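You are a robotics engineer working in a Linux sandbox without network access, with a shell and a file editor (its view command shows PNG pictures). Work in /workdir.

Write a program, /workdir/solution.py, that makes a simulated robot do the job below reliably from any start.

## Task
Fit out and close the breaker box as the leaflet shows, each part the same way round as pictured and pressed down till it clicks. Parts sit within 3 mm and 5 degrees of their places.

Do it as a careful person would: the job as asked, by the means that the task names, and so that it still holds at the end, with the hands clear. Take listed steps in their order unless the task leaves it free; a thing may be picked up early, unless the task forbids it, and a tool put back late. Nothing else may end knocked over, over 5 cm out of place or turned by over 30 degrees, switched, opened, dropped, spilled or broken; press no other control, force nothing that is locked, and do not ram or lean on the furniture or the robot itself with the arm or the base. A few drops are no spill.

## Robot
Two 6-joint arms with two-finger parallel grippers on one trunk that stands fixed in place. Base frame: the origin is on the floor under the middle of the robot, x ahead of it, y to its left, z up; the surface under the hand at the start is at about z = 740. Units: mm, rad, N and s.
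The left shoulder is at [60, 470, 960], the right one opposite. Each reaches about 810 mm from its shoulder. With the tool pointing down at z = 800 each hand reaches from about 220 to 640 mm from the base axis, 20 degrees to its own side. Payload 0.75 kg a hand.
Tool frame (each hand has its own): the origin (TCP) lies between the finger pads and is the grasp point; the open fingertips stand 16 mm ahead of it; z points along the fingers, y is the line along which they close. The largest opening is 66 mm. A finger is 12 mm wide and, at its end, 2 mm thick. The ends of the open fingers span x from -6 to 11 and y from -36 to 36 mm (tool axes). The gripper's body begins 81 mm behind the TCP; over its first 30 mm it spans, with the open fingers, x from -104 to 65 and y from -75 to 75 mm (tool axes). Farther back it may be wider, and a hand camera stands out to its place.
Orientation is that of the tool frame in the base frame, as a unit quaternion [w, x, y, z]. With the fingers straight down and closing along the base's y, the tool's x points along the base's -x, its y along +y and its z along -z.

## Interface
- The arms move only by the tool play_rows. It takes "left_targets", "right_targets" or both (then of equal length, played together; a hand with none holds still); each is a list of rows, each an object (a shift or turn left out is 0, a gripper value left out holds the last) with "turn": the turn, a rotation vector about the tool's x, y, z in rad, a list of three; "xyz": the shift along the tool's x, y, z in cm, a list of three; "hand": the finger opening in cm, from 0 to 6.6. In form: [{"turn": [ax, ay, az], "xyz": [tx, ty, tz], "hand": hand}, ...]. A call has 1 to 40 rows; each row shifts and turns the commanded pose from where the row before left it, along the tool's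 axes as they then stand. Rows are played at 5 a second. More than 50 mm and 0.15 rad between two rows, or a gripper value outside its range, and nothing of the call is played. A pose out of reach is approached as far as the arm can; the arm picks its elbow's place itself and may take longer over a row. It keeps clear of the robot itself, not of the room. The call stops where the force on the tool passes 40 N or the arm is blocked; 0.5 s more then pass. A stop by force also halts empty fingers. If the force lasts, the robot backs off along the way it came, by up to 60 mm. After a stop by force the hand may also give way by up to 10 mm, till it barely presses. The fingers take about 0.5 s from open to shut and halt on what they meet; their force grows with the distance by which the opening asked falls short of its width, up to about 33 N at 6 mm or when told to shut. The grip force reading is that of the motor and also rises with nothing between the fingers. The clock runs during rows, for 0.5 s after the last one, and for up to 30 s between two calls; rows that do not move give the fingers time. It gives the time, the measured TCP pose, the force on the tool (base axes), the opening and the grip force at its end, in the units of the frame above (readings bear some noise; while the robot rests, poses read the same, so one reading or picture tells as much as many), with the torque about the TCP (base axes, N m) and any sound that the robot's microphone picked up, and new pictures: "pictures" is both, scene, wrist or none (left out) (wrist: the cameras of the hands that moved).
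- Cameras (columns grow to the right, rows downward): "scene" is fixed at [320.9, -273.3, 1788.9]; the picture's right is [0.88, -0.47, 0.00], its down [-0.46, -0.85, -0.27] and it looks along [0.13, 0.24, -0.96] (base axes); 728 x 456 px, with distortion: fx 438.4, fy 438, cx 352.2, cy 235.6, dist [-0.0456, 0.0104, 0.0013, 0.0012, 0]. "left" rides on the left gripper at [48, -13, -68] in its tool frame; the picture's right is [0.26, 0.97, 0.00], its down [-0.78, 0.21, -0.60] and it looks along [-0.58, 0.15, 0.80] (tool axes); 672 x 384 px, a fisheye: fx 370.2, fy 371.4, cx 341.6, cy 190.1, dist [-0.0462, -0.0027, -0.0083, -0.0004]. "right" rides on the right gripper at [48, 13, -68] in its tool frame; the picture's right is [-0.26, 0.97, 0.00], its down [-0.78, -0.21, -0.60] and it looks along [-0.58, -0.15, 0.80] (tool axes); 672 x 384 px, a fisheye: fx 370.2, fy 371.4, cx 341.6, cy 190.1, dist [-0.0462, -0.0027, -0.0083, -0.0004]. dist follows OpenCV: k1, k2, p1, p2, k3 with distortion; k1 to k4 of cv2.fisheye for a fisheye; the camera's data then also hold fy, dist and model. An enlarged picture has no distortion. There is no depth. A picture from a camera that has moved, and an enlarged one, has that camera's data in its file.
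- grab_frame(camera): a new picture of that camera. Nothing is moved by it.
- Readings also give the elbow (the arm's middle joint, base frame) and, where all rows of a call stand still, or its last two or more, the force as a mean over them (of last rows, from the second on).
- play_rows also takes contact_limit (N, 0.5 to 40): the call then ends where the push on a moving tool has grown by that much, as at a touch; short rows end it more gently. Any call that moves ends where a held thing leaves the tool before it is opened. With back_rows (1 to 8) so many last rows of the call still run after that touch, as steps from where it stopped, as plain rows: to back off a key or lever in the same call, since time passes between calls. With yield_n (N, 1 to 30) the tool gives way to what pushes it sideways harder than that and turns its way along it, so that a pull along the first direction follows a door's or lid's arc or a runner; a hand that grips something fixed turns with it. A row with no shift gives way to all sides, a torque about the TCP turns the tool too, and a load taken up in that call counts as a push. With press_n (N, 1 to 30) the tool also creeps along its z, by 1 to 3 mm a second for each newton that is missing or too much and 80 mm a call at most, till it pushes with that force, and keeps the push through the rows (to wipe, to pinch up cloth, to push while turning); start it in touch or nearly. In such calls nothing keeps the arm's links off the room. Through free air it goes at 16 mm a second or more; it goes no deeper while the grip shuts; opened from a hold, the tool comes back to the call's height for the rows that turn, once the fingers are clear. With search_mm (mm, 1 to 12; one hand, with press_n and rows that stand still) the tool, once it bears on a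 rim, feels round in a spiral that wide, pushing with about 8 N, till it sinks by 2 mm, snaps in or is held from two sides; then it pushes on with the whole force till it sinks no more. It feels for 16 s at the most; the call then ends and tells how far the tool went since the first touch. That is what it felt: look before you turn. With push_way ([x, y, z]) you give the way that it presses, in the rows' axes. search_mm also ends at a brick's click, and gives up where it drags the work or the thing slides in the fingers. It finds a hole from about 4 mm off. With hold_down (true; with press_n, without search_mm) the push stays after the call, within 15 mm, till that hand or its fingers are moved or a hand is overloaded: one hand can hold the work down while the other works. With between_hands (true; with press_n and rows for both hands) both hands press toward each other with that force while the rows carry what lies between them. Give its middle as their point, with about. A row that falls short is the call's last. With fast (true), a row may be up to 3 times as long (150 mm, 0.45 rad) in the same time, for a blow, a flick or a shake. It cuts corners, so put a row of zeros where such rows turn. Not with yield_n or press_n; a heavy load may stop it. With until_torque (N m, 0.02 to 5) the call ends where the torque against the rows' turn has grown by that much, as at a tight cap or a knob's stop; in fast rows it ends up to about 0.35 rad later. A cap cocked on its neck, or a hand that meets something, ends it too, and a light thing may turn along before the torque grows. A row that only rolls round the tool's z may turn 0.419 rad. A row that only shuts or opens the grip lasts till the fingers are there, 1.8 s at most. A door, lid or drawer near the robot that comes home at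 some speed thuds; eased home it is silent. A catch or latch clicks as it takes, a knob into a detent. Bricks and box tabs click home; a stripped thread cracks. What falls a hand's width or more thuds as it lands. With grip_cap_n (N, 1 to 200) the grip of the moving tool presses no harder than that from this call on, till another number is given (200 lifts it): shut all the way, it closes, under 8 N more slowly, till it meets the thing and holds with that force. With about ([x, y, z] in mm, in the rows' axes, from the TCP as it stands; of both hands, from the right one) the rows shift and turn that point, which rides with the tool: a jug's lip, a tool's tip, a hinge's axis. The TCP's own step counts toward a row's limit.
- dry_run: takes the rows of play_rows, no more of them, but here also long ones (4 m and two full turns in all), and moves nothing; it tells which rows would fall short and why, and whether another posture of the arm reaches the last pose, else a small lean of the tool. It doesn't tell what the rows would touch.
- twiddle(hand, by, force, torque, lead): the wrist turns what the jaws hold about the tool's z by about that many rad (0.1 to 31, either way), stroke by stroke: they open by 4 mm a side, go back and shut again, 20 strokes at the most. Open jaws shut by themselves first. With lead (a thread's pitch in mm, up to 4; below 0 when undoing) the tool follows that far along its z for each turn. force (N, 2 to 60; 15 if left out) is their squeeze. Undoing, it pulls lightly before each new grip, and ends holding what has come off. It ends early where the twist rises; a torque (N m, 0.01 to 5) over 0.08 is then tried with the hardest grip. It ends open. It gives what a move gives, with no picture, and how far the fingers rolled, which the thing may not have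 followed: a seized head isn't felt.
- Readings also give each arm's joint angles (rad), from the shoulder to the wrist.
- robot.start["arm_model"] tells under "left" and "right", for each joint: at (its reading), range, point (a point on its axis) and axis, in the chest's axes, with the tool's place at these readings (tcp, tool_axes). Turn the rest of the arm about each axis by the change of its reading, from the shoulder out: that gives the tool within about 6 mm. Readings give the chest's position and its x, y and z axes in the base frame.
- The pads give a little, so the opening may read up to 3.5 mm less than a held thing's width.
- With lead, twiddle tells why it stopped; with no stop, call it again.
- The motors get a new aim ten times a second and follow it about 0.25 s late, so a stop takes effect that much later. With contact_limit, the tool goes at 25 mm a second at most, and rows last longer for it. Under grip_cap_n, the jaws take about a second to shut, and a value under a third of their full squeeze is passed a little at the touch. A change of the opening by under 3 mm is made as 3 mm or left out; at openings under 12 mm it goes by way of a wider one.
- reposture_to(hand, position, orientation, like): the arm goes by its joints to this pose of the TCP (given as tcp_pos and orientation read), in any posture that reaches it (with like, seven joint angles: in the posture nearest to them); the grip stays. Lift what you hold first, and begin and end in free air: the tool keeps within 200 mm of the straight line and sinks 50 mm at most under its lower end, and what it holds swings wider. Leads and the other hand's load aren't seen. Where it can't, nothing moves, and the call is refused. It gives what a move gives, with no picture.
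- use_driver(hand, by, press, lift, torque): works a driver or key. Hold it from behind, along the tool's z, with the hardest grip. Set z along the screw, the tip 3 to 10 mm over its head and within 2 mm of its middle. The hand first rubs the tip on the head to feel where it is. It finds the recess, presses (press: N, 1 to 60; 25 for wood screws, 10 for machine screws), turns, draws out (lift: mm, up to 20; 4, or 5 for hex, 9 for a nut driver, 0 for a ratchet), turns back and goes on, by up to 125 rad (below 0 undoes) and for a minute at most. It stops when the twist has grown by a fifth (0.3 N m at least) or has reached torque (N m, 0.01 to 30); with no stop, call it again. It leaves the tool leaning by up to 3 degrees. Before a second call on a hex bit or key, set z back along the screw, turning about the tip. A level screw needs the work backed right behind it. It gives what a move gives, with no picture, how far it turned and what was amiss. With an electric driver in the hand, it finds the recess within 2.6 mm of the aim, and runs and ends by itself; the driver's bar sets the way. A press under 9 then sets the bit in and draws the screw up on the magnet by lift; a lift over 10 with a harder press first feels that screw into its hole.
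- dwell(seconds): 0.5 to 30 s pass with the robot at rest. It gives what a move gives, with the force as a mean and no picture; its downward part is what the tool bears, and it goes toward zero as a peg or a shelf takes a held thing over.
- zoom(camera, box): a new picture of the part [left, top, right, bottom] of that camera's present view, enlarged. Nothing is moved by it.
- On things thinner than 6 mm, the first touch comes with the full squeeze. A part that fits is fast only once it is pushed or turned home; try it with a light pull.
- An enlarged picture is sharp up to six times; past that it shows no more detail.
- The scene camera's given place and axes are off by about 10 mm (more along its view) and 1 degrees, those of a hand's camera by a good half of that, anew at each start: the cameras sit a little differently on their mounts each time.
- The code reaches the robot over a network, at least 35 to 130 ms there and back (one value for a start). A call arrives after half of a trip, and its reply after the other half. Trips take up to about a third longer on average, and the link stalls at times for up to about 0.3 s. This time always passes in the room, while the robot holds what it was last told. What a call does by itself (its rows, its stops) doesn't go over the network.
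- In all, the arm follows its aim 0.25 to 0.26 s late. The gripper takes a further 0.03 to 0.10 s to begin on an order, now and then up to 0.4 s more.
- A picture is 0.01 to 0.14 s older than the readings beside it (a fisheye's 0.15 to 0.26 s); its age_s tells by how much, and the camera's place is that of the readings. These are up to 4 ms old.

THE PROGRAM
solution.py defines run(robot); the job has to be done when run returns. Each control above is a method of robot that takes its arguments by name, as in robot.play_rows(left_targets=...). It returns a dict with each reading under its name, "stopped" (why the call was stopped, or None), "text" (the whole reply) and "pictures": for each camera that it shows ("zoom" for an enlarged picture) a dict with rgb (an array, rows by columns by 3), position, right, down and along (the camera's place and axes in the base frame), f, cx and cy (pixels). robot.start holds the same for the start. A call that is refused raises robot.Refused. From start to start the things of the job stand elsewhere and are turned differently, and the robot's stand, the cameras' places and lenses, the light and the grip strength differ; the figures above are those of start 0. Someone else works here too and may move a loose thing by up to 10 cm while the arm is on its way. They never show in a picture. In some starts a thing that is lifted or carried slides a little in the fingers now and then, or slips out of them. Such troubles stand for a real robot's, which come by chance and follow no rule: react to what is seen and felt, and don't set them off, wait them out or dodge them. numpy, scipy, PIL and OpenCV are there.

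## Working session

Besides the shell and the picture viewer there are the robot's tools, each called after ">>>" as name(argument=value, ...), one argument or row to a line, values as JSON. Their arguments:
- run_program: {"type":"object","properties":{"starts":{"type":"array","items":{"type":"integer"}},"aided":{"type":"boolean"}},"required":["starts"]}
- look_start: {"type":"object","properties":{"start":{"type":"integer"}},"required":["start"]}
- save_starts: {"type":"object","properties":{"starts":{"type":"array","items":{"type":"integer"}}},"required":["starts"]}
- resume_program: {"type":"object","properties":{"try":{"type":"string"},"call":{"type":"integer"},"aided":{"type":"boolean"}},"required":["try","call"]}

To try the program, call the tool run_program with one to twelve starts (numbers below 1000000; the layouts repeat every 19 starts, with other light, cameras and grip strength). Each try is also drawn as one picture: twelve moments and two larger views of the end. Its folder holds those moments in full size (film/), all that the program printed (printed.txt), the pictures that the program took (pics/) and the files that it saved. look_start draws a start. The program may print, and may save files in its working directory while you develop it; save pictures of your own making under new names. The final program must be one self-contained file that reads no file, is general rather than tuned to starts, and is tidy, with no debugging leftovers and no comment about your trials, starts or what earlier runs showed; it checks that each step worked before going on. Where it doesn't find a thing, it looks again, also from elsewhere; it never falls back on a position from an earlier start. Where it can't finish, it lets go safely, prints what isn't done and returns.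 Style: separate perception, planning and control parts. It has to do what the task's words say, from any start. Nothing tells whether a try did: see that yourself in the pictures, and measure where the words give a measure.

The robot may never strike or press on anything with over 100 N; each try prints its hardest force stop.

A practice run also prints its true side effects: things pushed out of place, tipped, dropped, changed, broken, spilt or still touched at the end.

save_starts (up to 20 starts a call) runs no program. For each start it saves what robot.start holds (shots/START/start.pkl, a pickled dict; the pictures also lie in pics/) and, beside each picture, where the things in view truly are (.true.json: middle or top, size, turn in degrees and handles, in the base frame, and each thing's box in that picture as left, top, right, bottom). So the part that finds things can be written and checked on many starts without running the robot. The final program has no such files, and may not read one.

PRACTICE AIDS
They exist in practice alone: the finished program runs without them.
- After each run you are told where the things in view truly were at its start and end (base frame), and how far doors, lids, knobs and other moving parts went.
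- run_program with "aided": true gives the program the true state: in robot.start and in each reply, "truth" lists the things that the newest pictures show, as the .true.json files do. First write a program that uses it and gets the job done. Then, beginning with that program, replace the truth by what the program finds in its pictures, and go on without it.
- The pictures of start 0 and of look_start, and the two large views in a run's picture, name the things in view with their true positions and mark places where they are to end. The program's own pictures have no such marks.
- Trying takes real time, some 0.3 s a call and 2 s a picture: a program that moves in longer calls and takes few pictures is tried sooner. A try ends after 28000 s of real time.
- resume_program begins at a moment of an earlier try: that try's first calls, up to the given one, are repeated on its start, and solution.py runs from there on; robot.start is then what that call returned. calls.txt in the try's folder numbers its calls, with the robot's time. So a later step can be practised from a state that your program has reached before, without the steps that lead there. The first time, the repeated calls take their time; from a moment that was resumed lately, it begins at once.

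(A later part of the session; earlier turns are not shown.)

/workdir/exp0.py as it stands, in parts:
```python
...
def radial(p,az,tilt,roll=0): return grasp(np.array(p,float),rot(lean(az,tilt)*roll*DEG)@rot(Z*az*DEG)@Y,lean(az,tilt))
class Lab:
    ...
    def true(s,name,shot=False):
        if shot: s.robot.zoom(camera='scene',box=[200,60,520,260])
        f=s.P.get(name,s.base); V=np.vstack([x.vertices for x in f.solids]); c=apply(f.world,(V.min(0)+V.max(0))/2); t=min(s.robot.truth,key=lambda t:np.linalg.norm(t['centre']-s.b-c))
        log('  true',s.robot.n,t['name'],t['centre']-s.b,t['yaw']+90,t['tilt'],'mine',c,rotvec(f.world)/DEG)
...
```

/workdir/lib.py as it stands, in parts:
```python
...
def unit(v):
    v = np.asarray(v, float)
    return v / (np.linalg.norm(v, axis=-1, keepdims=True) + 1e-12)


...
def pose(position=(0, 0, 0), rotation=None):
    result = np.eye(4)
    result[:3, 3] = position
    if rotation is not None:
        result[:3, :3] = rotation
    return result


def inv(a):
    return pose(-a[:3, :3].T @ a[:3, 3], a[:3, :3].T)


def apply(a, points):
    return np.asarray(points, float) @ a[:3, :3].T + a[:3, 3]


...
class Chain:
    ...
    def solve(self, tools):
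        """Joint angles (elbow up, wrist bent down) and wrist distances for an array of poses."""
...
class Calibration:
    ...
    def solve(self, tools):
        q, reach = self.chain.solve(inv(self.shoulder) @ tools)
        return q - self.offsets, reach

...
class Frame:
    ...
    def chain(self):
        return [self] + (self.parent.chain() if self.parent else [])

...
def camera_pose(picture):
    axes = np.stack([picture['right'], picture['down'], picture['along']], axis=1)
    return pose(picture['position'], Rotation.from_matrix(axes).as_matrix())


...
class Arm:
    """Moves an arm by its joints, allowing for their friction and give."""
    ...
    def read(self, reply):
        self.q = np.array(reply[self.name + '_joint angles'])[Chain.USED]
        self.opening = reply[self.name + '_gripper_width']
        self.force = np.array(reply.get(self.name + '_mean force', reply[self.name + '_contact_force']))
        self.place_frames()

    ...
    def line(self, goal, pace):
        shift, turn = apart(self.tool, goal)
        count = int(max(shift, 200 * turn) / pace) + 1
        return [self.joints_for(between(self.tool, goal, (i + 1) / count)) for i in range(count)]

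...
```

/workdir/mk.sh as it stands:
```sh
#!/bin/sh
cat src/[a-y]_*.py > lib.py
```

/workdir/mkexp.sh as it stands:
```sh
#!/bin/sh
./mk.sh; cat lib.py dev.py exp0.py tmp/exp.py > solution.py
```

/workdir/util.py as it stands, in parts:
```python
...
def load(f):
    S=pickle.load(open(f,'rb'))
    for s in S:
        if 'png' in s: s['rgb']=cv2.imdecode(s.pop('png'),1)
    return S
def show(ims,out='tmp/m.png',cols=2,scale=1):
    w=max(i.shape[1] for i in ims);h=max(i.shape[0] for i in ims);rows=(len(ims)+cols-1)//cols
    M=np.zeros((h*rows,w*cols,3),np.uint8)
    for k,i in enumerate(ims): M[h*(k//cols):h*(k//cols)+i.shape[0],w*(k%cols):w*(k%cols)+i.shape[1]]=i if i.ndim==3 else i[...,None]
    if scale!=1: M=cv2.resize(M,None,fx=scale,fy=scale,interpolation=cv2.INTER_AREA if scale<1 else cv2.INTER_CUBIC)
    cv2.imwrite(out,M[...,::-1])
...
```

```bash
cd /workdir && cat exp0.py t2.py
```

```text
TIP=np.array([2.7,0,14])
def grasp(point,closing,approach):
    z=unit(approach); y=unit(closing-z*(z@np.array(closing,float))); R=np.stack([np.cross(y,z),y,z],1); return pose(point-R@TIP,R)
def lean(az,tilt): return np.array([np.cos(az*DEG)*np.sin(tilt*DEG),np.sin(az*DEG)*np.sin(tilt*DEG),-np.cos(tilt*DEG)])
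def radial(p,az,tilt,roll=0): return grasp(np.array(p,float),rot(lean(az,tilt)*roll*DEG)@rot(Z*az*DEG)@Y,lean(az,tilt))
class Lab:
    def __init__(s,robot):
        picklable(); s.robot=robot=Spy(robot); tr=robot.start['truth']; s.b=b=np.array([t for t in tr if 'board' in t['name']][0]['centre'])
        s.arms={h:Arm(robot,h,pose(-b)) for h in('left','right')}
        s.board=Frame(pose(),None,board_solids()); s.base=Frame(pose([55,0,0]),None,base_solids())
        s.P={k:Frame(pose([x,y,0]),None,m) for k,x,y,m in [('e1',-122,-185,entry_solids()),('e2',-122,-250,entry_solids()),('neutral',-60,-205,bar_solids(BLUE)),('earth',-60,-300,bar_solids(GREEN)),
          ('red',75,345,module_solids(36,RED)),('g1',-65,180,module_solids(18,GREEN)),('k1',-65,230,module_solids(18,DARK)),('o',-65,280,module_solids(18,AMBER)),('g2',-65,330,module_solids(18,GREEN)),('k2',-65,380,module_solids(18,DARK)),
          ('bus',-112,0,busbar_solids()),('cover',70,-280,cover_solids()),('p1',-122,-325,plate_solids())]}
        for a in s.arms.values():
            T=radial([200,700*a.side,1000],50*a.side,0); x,y,z,w=Rotation.from_matrix(T[:3,:3]).as_quat(); q=a.chain.solve(shifted(T,-a.chain.shoulder-robot.start['chest position']))[0]
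            a.swing([q]); log('lag',(a.aim-a.q)*1000); a.park=q
            a.read(robot.reposture_to(hand=a.name,position=list(T[:3,3]),orientation=[w,x,y,z],like=list(np.insert(q,2,0)))); a.aim=q; a.learnt_lag*=0; log('lag',(a.aim-a.q)*1000,robot.last['t'])
        for a in s.arms.values():
            for p,az,t,roll in (([-20,60,190],-30,0,0),([0,20,130],-45,25,60),([0,60,110],-45,20,-70),([-40,250,150],0,0,0)):
                s.go(a,radial(np.array(p)*[1,a.side,1]-Y*min(0,b[1]*a.side)*a.side,az*a.side,t,roll*a.side)); s.look(a)
            a.swing([a.park])
    def bodies(s): return [s.board,s.base,*s.P.values()]+[f for a in s.arms.values() for f in a.fingers]
    def go(s,a,T,opening=None):
        q,reach=a.model.solve(T); assert reach<597,reach; a.swing([a.joints_for(T)],opening); log('go',a.name,'reach %.0f'%reach,q,'miss',a.miss(T,TIP),'lag',(a.aim-a.q)*1000)
    def look(s,a,parts={},name=None,tag=''):
        a.send([a.aim]); pic=s.robot.zoom(camera=a.name,box=[75,0,615,200])['pictures']['zoom']; v=View(pic,a.camera); B=s.bodies(); cal=a.model
        if len(cal.mounts)<3:
            info=refine([v],a.fingers,a.fingers,{a.camera:(cal.mount,cal.covariance[12:,12:]*2)},(5,3,2,2) if cal.mounts else (50,30,20,12,8,5,3,2)); cal.add_mount(a.camera.local,info); a.place_frames()
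        p=a.tool; D=cal.doubt(a.q); sd=np.sqrt(np.trace(D[:3,:3])+150**2*np.trace(D[3:,3:]))
        if sd>5: align(v,B,a.hand,D)
        T=[s.board,s.base]; info=refine([v],B,T,{a.hand:(p,D*2)},(12,8,5,3,2,2)); ag=agreement([v],B,T)[0]; d=(a.tool-p)[:3,3]
        if ag>0.3: cal.add_sighting(a.q,a.tool,info); a.correction=(a.q,0.7*difference(cal.forward(a.q),a.camera.world@inv(cal.mount)))
        a.place_frames(); o=[]
        for f,c in parts.items():
            l=f.local; refine([v],B,[f],{f:(l,c)},(20,12,8,5,3,2)); o+=['fit',difference(l,f.local)*np.r_[1,1,1,[57.3]*3],'%.2f'%agreement([v],B,[f])[0]]
        log('look',s.robot.n,tag,'sd %.1f ag %.2f'%(sd,ag),d,*o); cv2.imwrite(f'v{s.robot.n:04d}.jpg',overlay(v,B)[...,::-1])
        if name: s.true(name)
    def true(s,name,shot=False):
        if shot: s.robot.zoom(camera='scene',box=[200,60,520,260])
        f=s.P.get(name,s.base); V=np.vstack([x.vertices for x in f.solids]); c=apply(f.world,(V.min(0)+V.max(0))/2); t=min(s.robot.truth,key=lambda t:np.linalg.norm(t['centre']-s.b-c))
        log('  true',s.robot.n,t['name'],t['centre']-s.b,t['yaw']+90,t['tilt'],'mine',c,rotvec(f.world)/DEG)
    def settle(s,a,T,point=TIP,**kw):
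        n=s.robot.n; ok=a.settle(T,point,**kw); log('settle',s.robot.n-n,ok,a.miss(T,point),'%.1f'%(apart(a.tool,T)[1]/DEG))
    def pick(s,a,name,G,width,up=70):
        f=s.P[name]; T=f.world@G; s.go(a,shifted(T,Z*150),min(66,width+16)); a.glide(shifted(T,Z*45),20); s.settle(a,shifted(T,Z*40),within=(2,2,4))
        s.look(a,{f:spread((2,2,.1),(.1,.1,3))},name,'pre'); T=f.world@G; a.glide(shifted(T,Z*4),6); s.settle(a,T,within=(1,1,1)); a.grip(0); f.attach(a.hand); log('grip',name,a.opening,s.robot.last[a.name+'_grasp_force'],a.miss(T,TIP))
        a.glide(shifted(T,Z*up),8); s.look(a,{f:spread(1.5,3)},name,'held')
    def hover(s,a,name,goal,h,high=110):
        f=s.P[name]; s.go(a,shifted(goal@inv(f.local),Z*high)); a.glide(shifted(goal@inv(f.local),Z*(h+12)),15)
        for i in range(2):
            s.settle(a,shifted(goal@inv(f.local),Z*h),f.local[:3,3]); s.look(a,{f:spread(.5,1)},name,'hover')
        s.settle(a,shifted(goal@inv(f.local),Z*h),f.local[:3,3])
    def state(s,a,T,pt,tag): log('  ',s.robot.n,tag,a.miss(T,pt),rotvec(a.tool@inv(T))/DEG,'F',a.force,'lag',((a.aim-a.q)*1000).round().astype(int),a.opening)
    def lower(s,a,name,goal,h,forces=(2,4,7,10,14,18,22,26)):
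        f=s.P[name]; T=goal@inv(f.local); pt=f.local[:3,3]; c=a.clicks
        for z in np.arange(h-2,-4,-2):
            a.follow([a.step_to(shifted(T,Z*z),pt)]); s.state(a,T,pt,f'z{z}')
            if a.miss(T,pt)[2]>z+3.5: break
        for F in forces:
            if a.clicks>c: break
            a.follow([a.step_to(shifted(T,Z*(a.miss(T,pt)[2]-1)),pt)],push=(-Z*F,pt),still=2); s.state(a,T,pt,f'F{F}')
        s.look(a,{f:spread(1.5,3)},name,'down')
    def release(s,a,name,width,up=100):
        a.follow([a.q]); a.grip(min(66,width+8)); s.P[name].attach(None); a.glide(shifted(a.tool,Z*40),8); s.look(a,{s.P[name]:spread(1.5,3)},name,'left'); a.glide(shifted(a.tool,Z*up),20); s.save()
    def save(s): pickle.dump(s,open(f'lab{s.robot.n}.pkl','wb')); log('saved',s.robot.n,s.robot.last['t'],TIMES,time.process_time())
def resume(robot,f):
    picklable(); s=pickle.load(open('/workdir/runs/'+f,'rb')); s.robot.r=robot; s.robot.last=robot.start; return s
from lib import *
from util import *
from base0 import read
import time,sys
np.set_printoptions(precision=1,suppress=True,linewidth=200)
for run in ['008_start0','008_start14','008_start9','005_start3','005_start7','005_start15']:
    S=load(f'runs/{run}/survey.pkl'); C=pickle.load(open(f'tmp/{run}.cache','rb'))
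    B=[Frame(pose(),None,board_solids()),Frame(pose([55,0,0]),None,base_solids())]
    t=time.time(); origin=Frame(pose()); cam=Camera(shifted(camera_pose(S[0]),[-520,0,-748]),origin)
    V=[View(s,cam) for s in S[1:4]]
    align(V[1],B,origin,spread((60,60,15),(1,1,2))); align(V[1],B,origin,spread(15,1),4); c=cam.world
    refine(V,B,B,{origin:(origin.local,spread(15,1.5))},(12,8,8,5,3,2,2))
    b=np.array([t for t in S[0]['truth'] if t['name']=='breaker box board'][0]['centre'])
    robot=cam.world@inv(camera_pose(S[0])); est=inv(robot)[:3,3]
    print(run,(c-C['scene'])[:3,3],(cam.world-C['scene'])[:3,3],est-b,agreement(V,B,B),cam.tint.round(2).tolist(),time.time()-t)
    for h in('left','right'):
        P=[(k,s) for k,s in enumerate(S) if s['label']==h]
        if not P: continue
        ch=Chain(S[0]['arm_model'][h]); cal=Calibration(ch,pose(S[0]['chest']+ch.shoulder-est),inv(read(P[0][1]['reading'],h))@camera_pose(P[0][1]))
        hand=Frame(pose()); c=Camera(cal.mount,hand); out=[]; t=time.time()
        for n,(k,s) in enumerate(P[:10]):
            r=s['reading']; q=np.array(r[h+'_joint angles'])[ch.USED]; v=View(s,c)
            F=[Frame(pose([0,sd*r[h+'_gripper_width']/2,0]),hand,finger_solids(sd)) for sd in(-1,1)]
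            if n<3:
                info=refine([v],F,F,{c:(cal.mount,cal.covariance[12:,12:]*2)},(50,30,20,12,8,5,3,2) if n==0 else (5,3,2,2)); out.append(f'F{agreement([v],F,F)[0]:.2f}'); cal.add_mount(c.local,info)
            c.local=cal.mount; hand.local=p=cal.forward(q); D=cal.doubt(q); sd=np.sqrt(np.trace(D[:3,:3])+150**2*np.trace(D[3:,3:]))
            if sd>3: align(v,B+F,hand,D)
            info=refine([v],B+F,B,{hand:(p,D*2)},(12,8,5,3,2,2)); a=agreement([v],B+F,B)[0]
            e=apart(c.world,C[k]@inv(read(r,h))@camera_pose(s)); out.append(f'[{sd:.0f} {apart(p,hand.local)[0]:.1f} a{a:.2f} e{e[0]:.1f}]'); cal.add_sighting(q,hand.local,info); c.local=cal.mount
        print('  ',*out,difference(cal.nominal[1],cal.mount)[:3],round(time.time()-t,1))
```

```bash
cd /workdir && cat util.py base0.py && ls runs runs/016_start19 shots/0 && cat solution.py | head -60
```

```text
import pickle, cv2, numpy as np, glob, json
def load(f):
    S=pickle.load(open(f,'rb'))
    for s in S:
        if 'png' in s: s['rgb']=cv2.imdecode(s.pop('png'),1)
    return S
def show(ims,out='tmp/m.png',cols=2,scale=1):
    w=max(i.shape[1] for i in ims);h=max(i.shape[0] for i in ims);rows=(len(ims)+cols-1)//cols
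    M=np.zeros((h*rows,w*cols,3),np.uint8)
    for k,i in enumerate(ims): M[h*(k//cols):h*(k//cols)+i.shape[0],w*(k%cols):w*(k%cols)+i.shape[1]]=i if i.ndim==3 else i[...,None]
    if scale!=1: M=cv2.resize(M,None,fx=scale,fy=scale,interpolation=cv2.INTER_AREA if scale<1 else cv2.INTER_CUBIC)
    cv2.imwrite(out,M[...,::-1])
def pic(run,n):
    f=glob.glob(f'{run}/pics/{n:03d}_*.png')[0] if isinstance(n,int) else f'{run}/pics/{n}.png'
    p=json.load(open(f[:-4]+'.json')); p={k:(np.array(v) if isinstance(v,list) else v) for k,v in p.items()}
    p['rgb']=cv2.imread(f)[...,::-1].copy(); return p
def scatter(x,y,title='',c=None,size=(330,240)):
    W,H=size; im=np.full((H,W,3),255,np.uint8); x=np.asarray(x,float);y=np.asarray(y,float)
    x0,x1,y0,y1=x.min(),x.max()+1e-9,y.min(),y.max()+1e-9
    u=10+(x-x0)/(x1-x0)*(W-20); v=H-22-(y-y0)/(y1-y0)*(H-44)
    if y0<0<y1: vv=int(H-22+y0/(y1-y0)*(H-44)); cv2.line(im,(0,vv),(W,vv),(200,200,200))
    cols=[(220,0,0),(0,0,220),(0,160,0),(0,0,0),(200,120,0),(150,0,150)]
    for i in range(len(x)): cv2.circle(im,(int(u[i]),int(v[i])),2,cols[int(c[i])%6] if c is not None else cols[3],-1)
    cv2.putText(im,f'{title} y[{y0:.3g},{y1:.3g}]',(4,13),0,0.42,(0,0,0)); cv2.putText(im,f'x[{x0:.3g},{x1:.3g}]',(4,H-5),0,0.42,(0,0,0)); im[:,-1]=0; im[-1]=0
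    return im
def overlay(view,bodies,traced=None,scale=1,spacing=4,flip=False):
    im=cv2.resize(view.rgb,None,fx=scale,fy=scale,interpolation=cv2.INTER_CUBIC) if scale!=1 else view.rgb.copy()
    o=view.outline(bodies,traced or bodies,spacing)
    if len(o):
        for p in (view.pixels(o.in_camera())+0.5)*scale-0.5: cv2.circle(im,(int(round(p[0]*16)),int(round(p[1]*16))),10,(255,0,255),-1,cv2.LINE_AA,4)
    return im[::-1,::-1] if flip else im
import numpy as np, pickle
from scipy.spatial.transform import Rotation as Rot
def T(R=np.eye(3),p=(0,0,0)):
    M=np.eye(4);M[:3,:3]=R;M[:3,3]=p;return M
def rv(v): return Rot.from_rotvec(v).as_matrix()
DOWN=np.diag([-1.,1,-1])
def tool(p,yaw=0,pitch=0,roll=0):
    return T(rv([0,0,np.radians(yaw)])@rv([0,-np.radians(pitch),0])@rv([np.radians(roll),0,0])@DOWN,p)
def read(r,h):
    w,x,y,z=r[h+'_orientation']
    return T(Rot.from_quat([x,y,z,w]).as_matrix(),r[h+'_tcp_pos'])
class Arms:
    def __init__(s,robot):
        s.robot=robot; s.cmd={h:read(robot.start,h) for h in('left','right')}; s.log=[]
    def rows(s,h,G,n=None,hand=None):
        A=s.cmd[h]; w=Rot.from_matrix(A[:3,:3].T@G[:3,:3]).as_rotvec(); d=G[:3,3]-A[:3,3]
        n=n or int(max(1,np.ceil(np.linalg.norm(d)/35),np.ceil(np.linalg.norm(w)/0.13)))
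        out=[];R=A[:3,:3]
        for i in range(n):
            row={'xyz':list(R.T@d/n/10),'turn':list(w/n)}
            if hand is not None: row['hand']=hand/10
            out.append(row);R=R@rv(w/n)
        return out
    def move(s,h,G,hand=None,n=None,**kw):
        r=s.robot.play_rows(**{h+'_targets':s.rows(h,G,n,hand)},**kw); s.cmd[h]=G.copy()
        M=read(r,h)
        print(h,'t',r['t'],'cmd',G[:3,3].round(1),'err',(M[:3,3]-G[:3,3]).round(1),np.degrees(Rot.from_matrix(M[:3,:3]@G[:3,:3].T).as_rotvec()).round(1),'F',r[h+'_contact_force'],'w',r[h+'_gripper_width'],r['stopped'])
        s.log.append(r); s.last=r
        return r
import cv2, json
def proj(p,X):
    X=np.atleast_2d(X)-p['position']
    c=np.stack([X@p['right'],X@p['down'],X@p['along']],1)
    x,y=c[:,0]/c[:,2],c[:,1]/c[:,2]
    m=p.get('model')
    if m=='radial':
        k1,k2,p1,p2,k3=p['dist'];r2=x*x+y*y;g=1+k1*r2+k2*r2**2+k3*r2**3
        x,y=x*g+2*p1*x*y+p2*(r2+2*x*x),y*g+p1*(r2+2*y*y)+2*p2*x*y
    elif m=='fisheye':
        k=p['dist'];r=np.hypot(x,y)+1e-12;t=np.arctan(r);g=t*(1+k[0]*t**2+k[1]*t**4+k[2]*t**6+k[3]*t**8)/r
        x,y=x*g,y*g
    return np.stack([p['f']*x+p['cx'],p.get('fy',p['f'])*y+p['cy']],1)
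def keep(store,label,p,**kw):
    q={k:v for k,v in p.items() if k!='rgb'}
    q['png']=cv2.imencode('.png',p['rgb'])[1]; q['label']=label; q.update(kw); store.append(q)
runs:
002_start6
003_start6
004_start3
004_start7
005_start15
005_start3
005_start7
006_start6
007_start3
008_start0
008_start14
008_start9
009_start6
010_start6
011_start6
012_start6
013_start6
014_start6
015_start6
016_start19
016_start20
016_start21
016_start23
016_start24
016_start27
016_start28
016_start30
016_start31
016_start32
016_start35
016_start36

runs/016_start19:
calls.txt
film
film.png
pics
printed.txt
solution.py
survey.pkl

shots/0:
pics
start.pkl
"""Fits out and closes the breaker box.

Sections: geometry, models, kinematics, perception, planning, control, the job.
Lengths are in mm.  Unless said otherwise, poses are 4x4 matrices in the board's frame:
origin in the middle of its top, x away from the robot, y to the left, z up.
"""
import itertools

import cv2
import numpy as np
from scipy.linalg import block_diag
from scipy.ndimage import maximum_filter1d
from scipy.spatial import ConvexHull
from scipy.spatial.transform import Rotation

# ======================================================================================
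# Geometry
# ======================================================================================

DEG = np.pi / 180
X, Y, Z = np.eye(3)


def unit(v):
    v = np.asarray(v, float)
    return v / (np.linalg.norm(v, axis=-1, keepdims=True) + 1e-12)


def skew(v):
    return np.array([[0, -v[2], v[1]], [v[2], 0, -v[0]], [-v[1], v[0], 0]], float)


def rot(vector):
    """Rotation matrix of a rotation vector."""
    return cv2.Rodrigues(np.asarray(vector, float))[0]


def rotvec(matrix):
    return Rotation.from_matrix(matrix[:3, :3]).as_rotvec()


def pose(position=(0, 0, 0), rotation=None):
    result = np.eye(4)
    result[:3, 3] = position
    if rotation is not None:
        result[:3, :3] = rotation
    return result


def inv(a):
    return pose(-a[:3, :3].T @ a[:3, 3], a[:3, :3].T)


def apply(a, points):
    return np.asarray(points, float) @ a[:3, :3].T + a[:3, 3]


def shifted(a, offset):
    return pose(a[:3, 3] + offset, a[:3, :3])
```

View /workdir/start0/pics/000_scene.png

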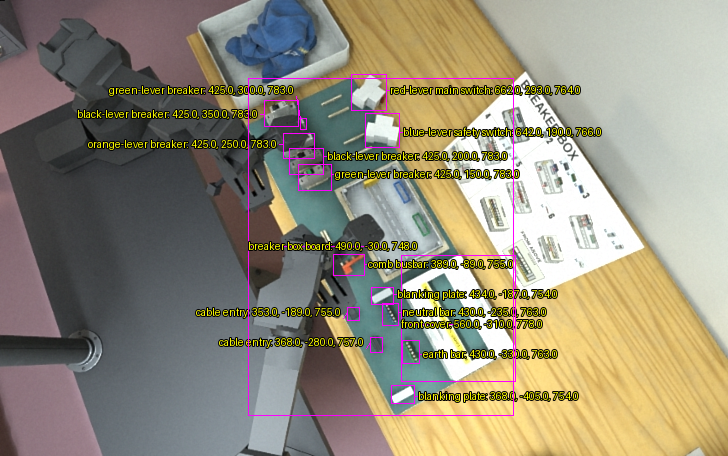

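```bash
cd /workdir && cat > tmp/lay.py <<'E'
import json,glob,numpy as np
short={'red-lever main switch':'red','blue-lever safety switch':'blue','comb busbar':'bus','neutral bar':'N','earth bar':'E','cable entry':'ent','blanking plate':'pl','front cover':'cov'}
for s in range(19):
    f=glob.glob(f'shots/{s}/pics/*scene*.true.json')[0]; T=json.load(open(f)); 
    if isinstance(T,dict): T=T.get('things',T)
    b=np.array([t for t in T if 'board' in t['name']][0]['centre'])
    print(s,b[:2].astype(int),' | '.join(f"{short[t['name']]} {','.join(str(int(v)) for v in t['centre']-b)} y{t['yaw']+90:.0f} t{t['tilt']:.0f}" for t in T if t['name'] in short))
E
python3 tmp/lay.py; tail -40 solution.py
```

```text
0 [490 -30] N -60,-205,15 y0 t0 | E -60,-300,15 y0 t0 | ent -137,-159,7 y3 t90 | ent -122,-250,9 y0 t0 | red 172,323,16 y90 t94 | blue 152,220,18 y95 t90 | bus -101,-59,7 y96 t91 | cov 70,-280,30 y0 t0 | pl -56,-157,6 y181 t0 | pl -122,-375,6 y0 t0
1 [540  20] N -60,-205,15 y0 t0 | E -60,-300,15 y0 t0 | ent -122,-185,9 y0 t0 | ent -165,-61,5 y-73 t96 | red 75,345,35 y0 t0 | blue 127,266,18 y119 t90 | bus -112,0,15 y0 t0 | cov 70,-280,30 y0 t0 | pl -173,-311,-2 y263 t0 | pl -139,-385,6 y131 t0
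2 [440 -30] N -109,-158,6 y64 t90 | E -60,-300,15 y0 t0 | ent -97,-271,7 y228 t90 | ent -154,-272,7 y103 t90 | red 75,345,35 y0 t0 | blue 172,225,16 y90 t95 | bus -112,0,15 y0 t0 | cov 70,-280,30 y0 t0 | pl -122,-325,6 y0 t0 | pl -91,-392,6 y-82 t0
3 [490 -30] N -169,-47,2 y2 t115 | E -60,-300,15 y0 t0 | ent -122,-185,9 y0 t0 | ent -66,-153,7 y266 t90 | red 170,350,16 y90 t89 | blue 177,165,15 y90 t92 | bus -112,0,15 y0 t0 | cov 70,-280,30 y0 t0 | pl -122,-325,6 y0 t0 | pl -62,-387,6 y-33 t0
4 [440  70] N -60,-205,15 y0 t0 | E -60,-300,15 y0 t0 | ent -122,-185,9 y0 t0 | ent -122,-250,9 y0 t0 | red 149,341,18 y76 t90 | blue 140,229,18 y137 t90 | bus -112,0,15 y0 t0 | cov 127,-338,28 y-5 t3 | pl -122,-325,6 y0 t0 | pl -151,-400,6 y75 t0
5 [540  20] N -60,-205,15 y0 t0 | E -49,-278,6 y-77 t90 | ent -122,-185,9 y0 t0 | ent -172,-166,4 y146 t76 | red 75,345,35 y0 t0 | blue 172,230,16 y95 t79 | bus -112,0,15 y0 t0 | cov 70,-280,30 y0 t0 | pl -122,-325,6 y0 t0 | pl -171,-394,3 y148 t14
6 [440  70] N -60,-205,15 y0 t0 | E -60,-300,15 y0 t0 | ent -122,-185,9 y0 t0 | ent -122,-250,9 y0 t0 | red 75,345,35 y0 t0 | blue 138,254,18 y82 t90 | bus -112,0,15 y0 t0 | cov 70,-280,30 y0 t0 | pl -122,-325,6 y0 t0 | pl -134,-407,6 y-33 t0
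7 [440 -80] N -60,-205,15 y0 t0 | E -60,-300,15 y0 t0 | ent -122,-185,9 y0 t0 | ent -122,-250,9 y0 t0 | red 102,324,38 y58 t0 | blue 143,211,18 y125 t90 | bus -111,0,15 y0 t0 | cov 70,-280,30 y0 t0 | pl -122,-325,6 y0 t0 | pl -98,-416,4 y29 t23
8 [540  70] N -60,-205,15 y0 t0 | E -60,-300,15 y0 t0 | ent -147,-156,7 y90 t90 | ent -176,-97,2 y24 t120 | red 146,285,18 y52 t90 | blue 169,200,16 y90 t99 | bus -112,0,15 y0 t0 | cov 70,-280,30 y0 t0 | pl -122,-325,6 y0 t0 | pl -140,-431,1 y181 t90
9 [540  20] N -74,-157,6 y74 t90 | E -60,-300,15 y0 t0 | ent -173,-98,-1 y174 t90 | ent -130,-273,7 y241 t90 | red 149,349,18 y81 t90 | blue 143,216,18 y78 t90 | bus -112,0,15 y0 t0 | cov 128,-292,30 y-5 t0 | pl -122,-325,6 y0 t0 | pl -133,-421,3 y-57 t15
10 [490  20] N -60,-205,15 y0 t0 | E -60,-300,15 y0 t0 | ent -122,-185,9 y0 t0 | ent -122,-250,9 y0 t0 | red 137,361,18 y145 t90 | blue 81,187,38 y111 t4 | bus -111,0,15 y0 t0 | cov 70,-280,30 y0 t0 | pl -122,-325,6 y0 t0 | pl -142,-404,6 y-15 t0
11 [540  20] N -60,-205,15 y0 t0 | E -68,-258,6 y-87 t90 | ent -139,-56,7 y4 t90 | ent -131,-173,7 y256 t90 | red 75,345,35 y0 t0 | blue 161,343,18 y84 t90 | bus -112,0,15 y0 t0 | cov 70,-280,30 y0 t0 | pl -122,-325,6 y0 t0 | pl -100,-392,6 y81 t0
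12 [540 -30] N -60,-205,15 y0 t0 | E -60,-300,15 y0 t0 | ent -65,-47,7 y-74 t90 | ent -174,-122,-1 y178 t90 | red 158,317,18 y90 t80 | blue 161,227,18 y90 t86 | bus -112,0,15 y0 t0 | cov 70,-280,30 y0 t0 | pl -122,-325,6 y0 t0 | pl -145,-423,3 y84 t13
13 [490  70] N -60,-205,15 y0 t0 | E -63,-271,6 y-83 t90 | ent -122,-185,9 y0 t0 | ent -180,-325,-1 y200 t90 | red 173,306,16 y90 t90 | blue 186,120,14 y96 t82 | bus -168,-199,-1 y1 t92 | cov 70,-280,30 y0 t0 | pl -122,-325,6 y0 t0 | pl -122,-375,6 y0 t0
14 [440 -30] N -60,-205,15 y0 t0 | E -112,-152,6 y81 t90 | ent -158,-51,7 y39 t90 | ent -122,-250,9 y0 t0 | red 138,346,18 y111 t90 | blue 148,192,18 y97 t90 | bus -112,0,15 y0 t0 | cov 70,-280,30 y0 t0 | pl -122,-325,6 y0 t0 | pl -97,-395,6 y224 t0
15 [490  20] N -60,-205,15 y0 t0 | E -95,-264,6 y97 t90 | ent -122,-185,9 y0 t0 | ent -171,-267,4 y129 t80 | red 168,334,16 y90 t97 | blue 75,215,35 y0 t0 | bus -112,0,15 y0 t0 | cov 70,-280,30 y0 t0 | pl -122,-325,6 y0 t0 | pl -171,-422,-2 y98 t0
16 [590  70] N -60,-205,15 y0 t0 | E -60,-300,15 y0 t0 | ent -152,-168,7 y54 t90 | ent -122,-250,9 y0 t0 | red 148,311,18 y86 t90 | blue 148,223,18 y103 t90 | bus -112,0,15 y0 t0 | cov 70,-280,30 y0 t0 | pl -122,-325,6 y0 t0 | pl -101,-413,5 y25 t30
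17 [540  70] N -171,-233,2 y7 t111 | E -60,-300,15 y0 t0 | ent -175,-168,3 y-74 t94 | ent -122,-250,9 y0 t0 | red 129,304,18 y140 t90 | blue 182,204,15 y90 t94 | bus -112,0,15 y0 t0 | cov 70,-280,30 y0 t0 | pl -122,-325,6 y0 t0 | pl -116,-419,2 y175 t42
18 [490  20] N -60,-205,15 y0 t0 | E -60,-300,15 y0 t0 | ent -111,-161,7 y218 t90 | ent -174,-161,4 y54 t98 | red 98,287,18 y-4 t90 | blue 75,215,35 y0 t0 | bus -112,0,15 y0 t0 | cov 70,-280,30 y0 t0 | pl -122,-325,6 y0 t0 | pl -94,-412,6 y110 t20
            if hand is not None: row['hand']=hand/10
            out.append(row);R=R@rv(w/n)
        return out
    def move(s,h,G,hand=None,n=None,**kw):
        r=s.robot.play_rows(**{h+'_targets':s.rows(h,G,n,hand)},**kw); s.cmd[h]=G.copy()
        M=read(r,h)
        print(h,'t',r['t'],'cmd',G[:3,3].round(1),'err',(M[:3,3]-G[:3,3]).round(1),np.degrees(Rot.from_matrix(M[:3,:3]@G[:3,:3].T).as_rotvec()).round(1),'F',r[h+'_contact_force'],'w',r[h+'_gripper_width'],r['stopped'])
        s.log.append(r); s.last=r
        return r
import cv2, json
def proj(p,X):
    X=np.atleast_2d(X)-p['position']
    c=np.stack([X@p['right'],X@p['down'],X@p['along']],1)
    x,y=c[:,0]/c[:,2],c[:,1]/c[:,2]
    m=p.get('model')
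    if m=='radial':
        k1,k2,p1,p2,k3=p['dist'];r2=x*x+y*y;g=1+k1*r2+k2*r2**2+k3*r2**3
        x,y=x*g+2*p1*x*y+p2*(r2+2*x*x),y*g+p1*(r2+2*y*y)+2*p2*x*y
    elif m=='fisheye':
        k=p['dist'];r=np.hypot(x,y)+1e-12;t=np.arctan(r);g=t*(1+k[0]*t**2+k[1]*t**4+k[2]*t**6+k[3]*t**8)/r
        x,y=x*g,y*g
    return np.stack([p['f']*x+p['cx'],p.get('fy',p['f'])*y+p['cy']],1)
def keep(store,label,p,**kw):
    q={k:v for k,v in p.items() if k!='rgb'}
    q['png']=cv2.imencode('.png',p['rgb'])[1]; q['label']=label; q.update(kw); store.append(q)
def run(robot):
    st=robot.start; b=np.array([t for t in st['truth'] if 'board' in t['name']][0]['centre']); S=[]
    for h,sd in(('left',1),('right',-1)):
        T=tool([200,700*sd,1000],yaw=50*sd) if st['pictures']['scene']['position'][1]*sd<700 else tool([100,220*sd,1000],yaw=-80*sd)
        ch=Chain(st['arm_model'][h]); x,y,z,w=Rotation.from_matrix(T[:3,:3]).as_quat(); q=ch.solve(shifted(T,-ch.shoulder-st['chest position']))[0]
        r=robot.reposture_to(hand=h,position=list(T[:3,3]),orientation=[w,x,y,z],like=list(np.insert(q,2,0)))
    g=robot.grab_frame(camera='scene'); sc=g['pictures']['scene']
    start={k:v for k,v in st.items() if k!='pictures'}; start['pictures']={k:{a:c for a,c in p.items() if a!='rgb'} for k,p in st['pictures'].items()}
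    keep(S,'scene',sc,truth=g['truth'],start=start,parked={k:v for k,v in r.items() if k!='pictures'})
    px=proj(sc,b+np.array([(x,y,0) for x in range(-210,250,10) for y in range(-480,450,10)]))
    for i,j in np.unique((px//[112,68]).astype(int),axis=0):
        u,v=int(np.clip(i*112-4,0,728-120)),int(np.clip(j*68-4,0,456-75))
        if 0<=i<=6 and 0<=j<=6: keep(S,'tile',robot.zoom(camera='scene',box=[u,v,u+120,v+75])['pictures']['zoom'],box=[u,v,u+120,v+75])
    S[0]['truth']=robot.grab_frame(camera='scene')['truth']
    pickle.dump(S,open('survey.pkl','wb'))
```

```bash
cd /workdir && ./mk.sh && cat > tmp/ortho.py <<'E'
import sys; sys.path.insert(0,'/workdir')
from lib import *
from util import *
S=load(f'runs/016_start{sys.argv[1]}/survey.pkl')
b=np.array([t for t in S[0]['truth'] if 'board' in t['name']][0]['centre'])
xs=np.arange(260,-220,-0.6); ys=np.arange(470,-490,-0.6)
P=np.stack(list(np.meshgrid(xs,ys,indexing='ij'))+[np.zeros((len(xs),len(ys)))],-1)+b
out=np.zeros(P.shape,np.uint8)
for s in S[1:]:
    c=apply(inv(camera_pose(s)),P); u=(s['f']*c[...,0]/c[...,2]+s['cx']).astype(np.float32); v=(s['f']*c[...,1]/c[...,2]+s['cy']).astype(np.float32)
    ok=(u>0)&(v>0)&(u<727)&(v<452); out[ok]=cv2.remap(s['rgb'],u,v,cv2.INTER_LINEAR)[ok]
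cv2.imwrite('tmp/m.png',out[...,::-1]); print(len(S),S[0]['position'],S[1]['f'],S[1]['rgb'].shape)
E
python3 tmp/ortho.py 27
```

```text
Traceback (most recent call last):
  File "/workdir/tmp/ortho.py", line 5, in <module>
    b=np.array([t for t in S[0]['truth'] if 'board' in t['name']][0]['centre'])
               ~~~~~~~~~~~~~~~~~~~~~~~~~~~~~~~~~~~~~~~~~~~~~~~~~~^^^
IndexError: list index out of range
```

View /workdir/tmp/m.png

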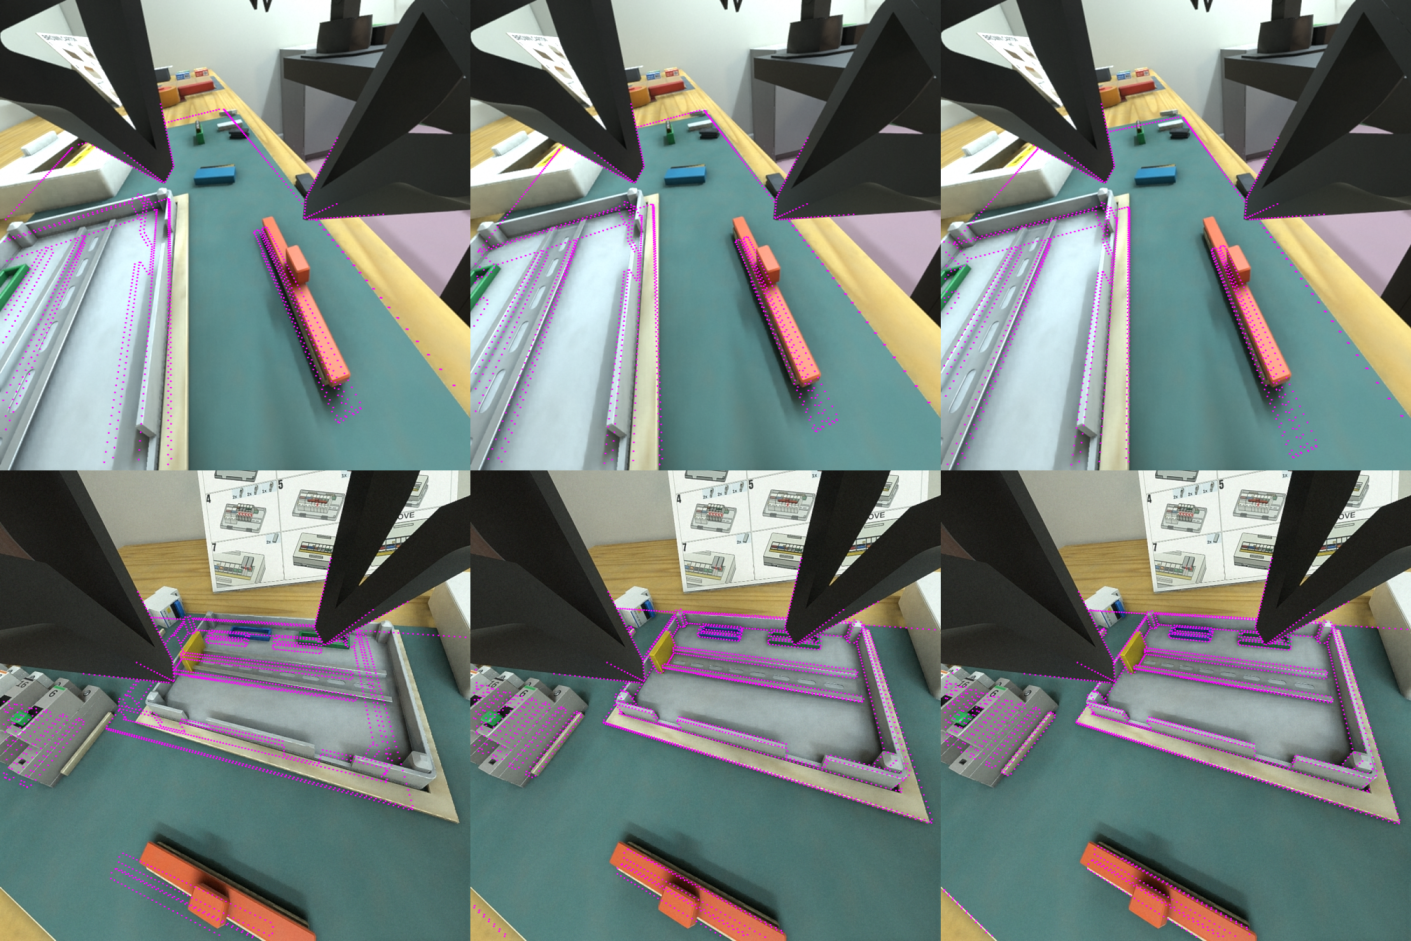

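```bash
cd /workdir && cat >> util.py <<'E'
BOARDS=[(490,-30),(540,20),(440,-30),(490,-30),(440,70),(540,20),(440,70),(440,-80),(540,70),(540,20),(490,20),(540,20),(540,-30),(490,70),(440,-30),(490,20),(590,70),(540,70),(490,20)]
def board_of(start): return np.array([*BOARDS[start%19],748.])
E
sed -i "s/^b=np.array(\[t for.*/b=board_of(int(sys.argv[1]))/" tmp/ortho.py && python3 tmp/ortho.py 27
```

```text
19 [ 330.3  314.2 1767. ] 2525.5 (453, 728, 3)
```

View /workdir/tmp/m.png

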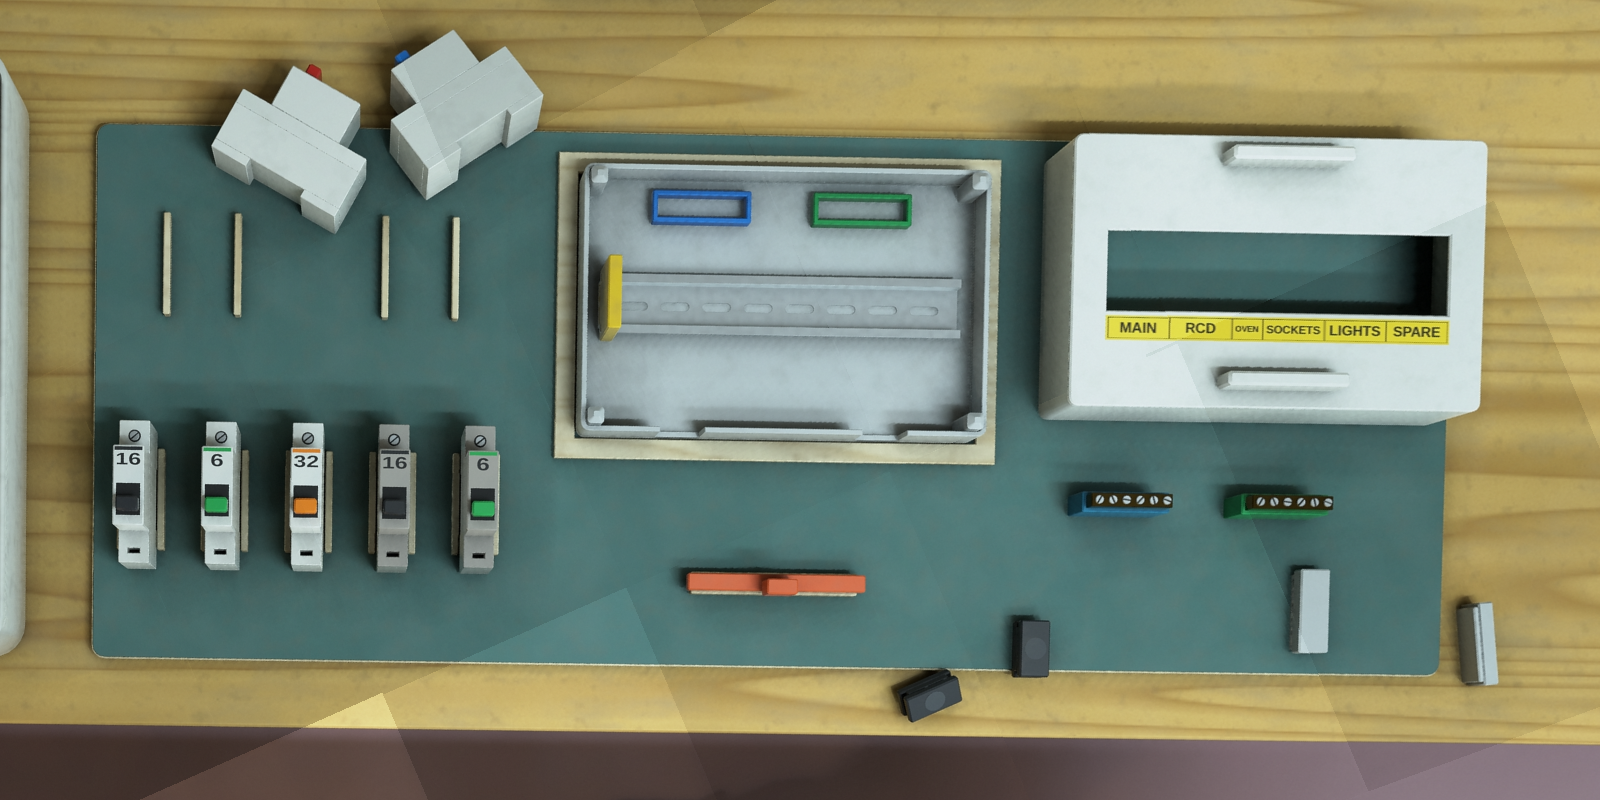

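```bash
cd /workdir && cat > tmp/exp.py <<'E'
def run(robot):
    import pickle
    st=robot.start; a=Arm(robot,'left',pose()); cam=np.array(st['pictures']['scene']['position']); out=[]
    T=radial([200,-700,1000],-50,0); x,y,z,w=Rotation.from_matrix(T[:3,:3]).as_quat(); robot.reposture_to(hand='right',position=list(T[:3,3]),orientation=[w,x,y,z])
    p=np.array([480,120,1000.]); v=unit(cam-p); z=unit(np.cross(v,[1,0.6,0])); z=z if z[1]<0 else -z
    for y in (v,np.cross(z,v),-v):
        T=pose(p+80*z,np.stack([np.cross(y,z),y,z],1)); qx,qy,qz,w=Rotation.from_matrix(T[:3,:3]).as_quat(); q=a.model.solve(T)[0]
        r=robot.reposture_to(hand='left',position=list(T[:3,3]),orientation=[w,qx,qy,qz],like=list(np.insert(q,2,0)))
        r=robot.play_rows(left_targets=[{'hand':3.0}]*3); a.read(r); g=st['pictures']['scene']; c=apply(inv(camera_pose(g)),apply(a.tool,[0,0,-100])); u=g['f']*c[:2]/c[2]+[g['cx'],g['cy']]
        pic=robot.zoom(camera='scene',box=[int(u[0]-140),int(u[1]-88),int(u[0]+140),int(u[1]+88)])['pictures']['zoom']; out.append((pic,a.tool,a.opening,a.q))
    pickle.dump(out,open('g.pkl','wb')); print(a.chain.limits,a.chain.hand,a.chain.upper,a.chain.fore)
E
./mkexp.sh
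```

```text
(no output)
```

>>> run_program(
  starts=[0],
)

```text
start 0: the program ran to its end; ended at 14 s after 10 calls; force stops 0; side effects: none; picture: runs/017_start0/film.png
truly, at the start (base frame, mm): neutral bar middle [430.0, -235.0, 763.0], turned -90.0 degrees; earth bar middle [430.0, -330.0, 763.0], turned -90.0 degrees; cable entry middle [353.0, -189.0, 755.0], turned -87.0 degrees; cable entry middle [368.0, -280.0, 757.0], turned -90.0 degrees; red-lever main switch middle [662.0, 293.0, 764.0], turned 0.0 degrees; blue-lever safety switch middle [642.0, 190.0, 766.0], turned 5.0 degrees; orange-lever breaker middle [425.0, 250.0, 783.0], turned -90.0 degrees; black-lever breaker middle [425.0, 350.0, 783.0], turned -90.0 degrees; black-lever breaker middle [425.0, 200.0, 783.0], turned -90.0 degrees; green-lever breaker middle [425.0, 300.0, 783.0], turned -90.0 degrees; green-lever breaker middle [425.0, 150.0, 783.0], turned -90.0 degrees; comb busbar middle [389.0, -89.0, 755.0], turned 6.0 degrees; front cover middle [560.0, -310.0, 778.0], turned -90.0 degrees; blanking plate middle [434.0, -187.0, 754.0], turned 91.0 degrees; blanking plate middle [368.0, -405.0, 754.0], turned -90.0 degrees; breaker box board middle [490.0, -30.0, 748.0], turned -90.0 degrees
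truly, at the end (base frame, mm): neutral bar middle [430.0, -235.0, 763.0], turned -90.0 degrees; earth bar middle [430.0, -330.0, 763.0], turned -90.0 degrees; cable entry middle [353.0, -189.0, 755.0], turned -87.0 degrees; cable entry middle [368.0, -280.0, 757.0], turned -90.0 degrees; red-lever main switch middle [662.0, 293.0, 764.0], turned 0.0 degrees; blue-lever safety switch middle [642.0, 190.0, 766.0], turned 5.0 degrees; orange-lever breaker middle [425.0, 250.0, 783.0], turned -90.0 degrees; black-lever breaker middle [425.0, 350.0, 783.0], turned -90.0 degrees; black-lever breaker middle [425.0, 200.0, 783.0], turned -90.0 degrees; green-lever breaker middle [425.0, 300.0, 783.0], turned -90.0 degrees; green-lever breaker middle [425.0, 150.0, 783.0], turned -90.0 degrees; comb busbar middle [389.0, -89.0, 755.0], turned 6.0 degrees; front cover middle [560.0, -310.0, 778.0], turned -90.0 degrees; blanking plate middle [434.0, -187.0, 754.0], turned 91.0 degrees; blanking plate middle [368.0, -405.0, 754.0], turned -90.0 degrees; breaker box base middle [545.0, -30.0, 767.0], turned -90.0 degrees
truly, parts that move: brown carton left bottom flap turns from 90 (shut) to 0 (open) degrees: 0 at the start, 0 to 0 on the way, 0 at the end
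[[-3.1  3.1]
 [-1.8  1.2]
 [ 0.   3.1]
 [-3.1  3.1]
 [-1.8  2.2]
 [-3.1  3.1]] 199.73309690684715 305.8115432746122 300.0629767232205
```

```bash
cd /workdir && cat > tmp/g.py <<'E'
import sys; sys.path.insert(0,'/workdir')
from lib import *
from util import *
G=pickle.load(open('runs/017_start0/g.pkl','rb')); ims=[]
for k,(s,T,w,q) in enumerate(G):
    a=np.arange(-140,110,0.5); z=np.arange(-300,50,0.5); A,Zz=np.meshgrid(a,z)
    P=np.stack([A,0*A,Zz],-1) if k!=1 else np.stack([0*A,A+15,Zz],-1)
    c=apply(inv(camera_pose(s))@T,P); u=(s['f']*c[...,0]/c[...,2]+s['cx']).astype(np.float32); v=(s['f']*c[...,1]/c[...,2]+s['cy']).astype(np.float32)
    im=cv2.remap(s['rgb'],u,v,cv2.INTER_CUBIC); im=(255*(im/255.)**0.55).astype(np.uint8)
    for t in range(-300,50,50): cv2.line(im,(0,int((t+300)*2)),(12,int((t+300)*2)),(255,0,0)); cv2.putText(im,str(t),(14,int((t+300)*2)+4),0,0.4,(255,0,0))
    for t in range(-100,101,50):
        for zz in range(-300,50,50): cv2.drawMarker(im,(int((t+140-(15 if k==1 else 0))*2),int((zz+300)*2)),(255,0,0),0,6)
    ims.append(im)
show(ims,cols=3)
E
python3 tmp/g.py
```

```text
(no output)
```

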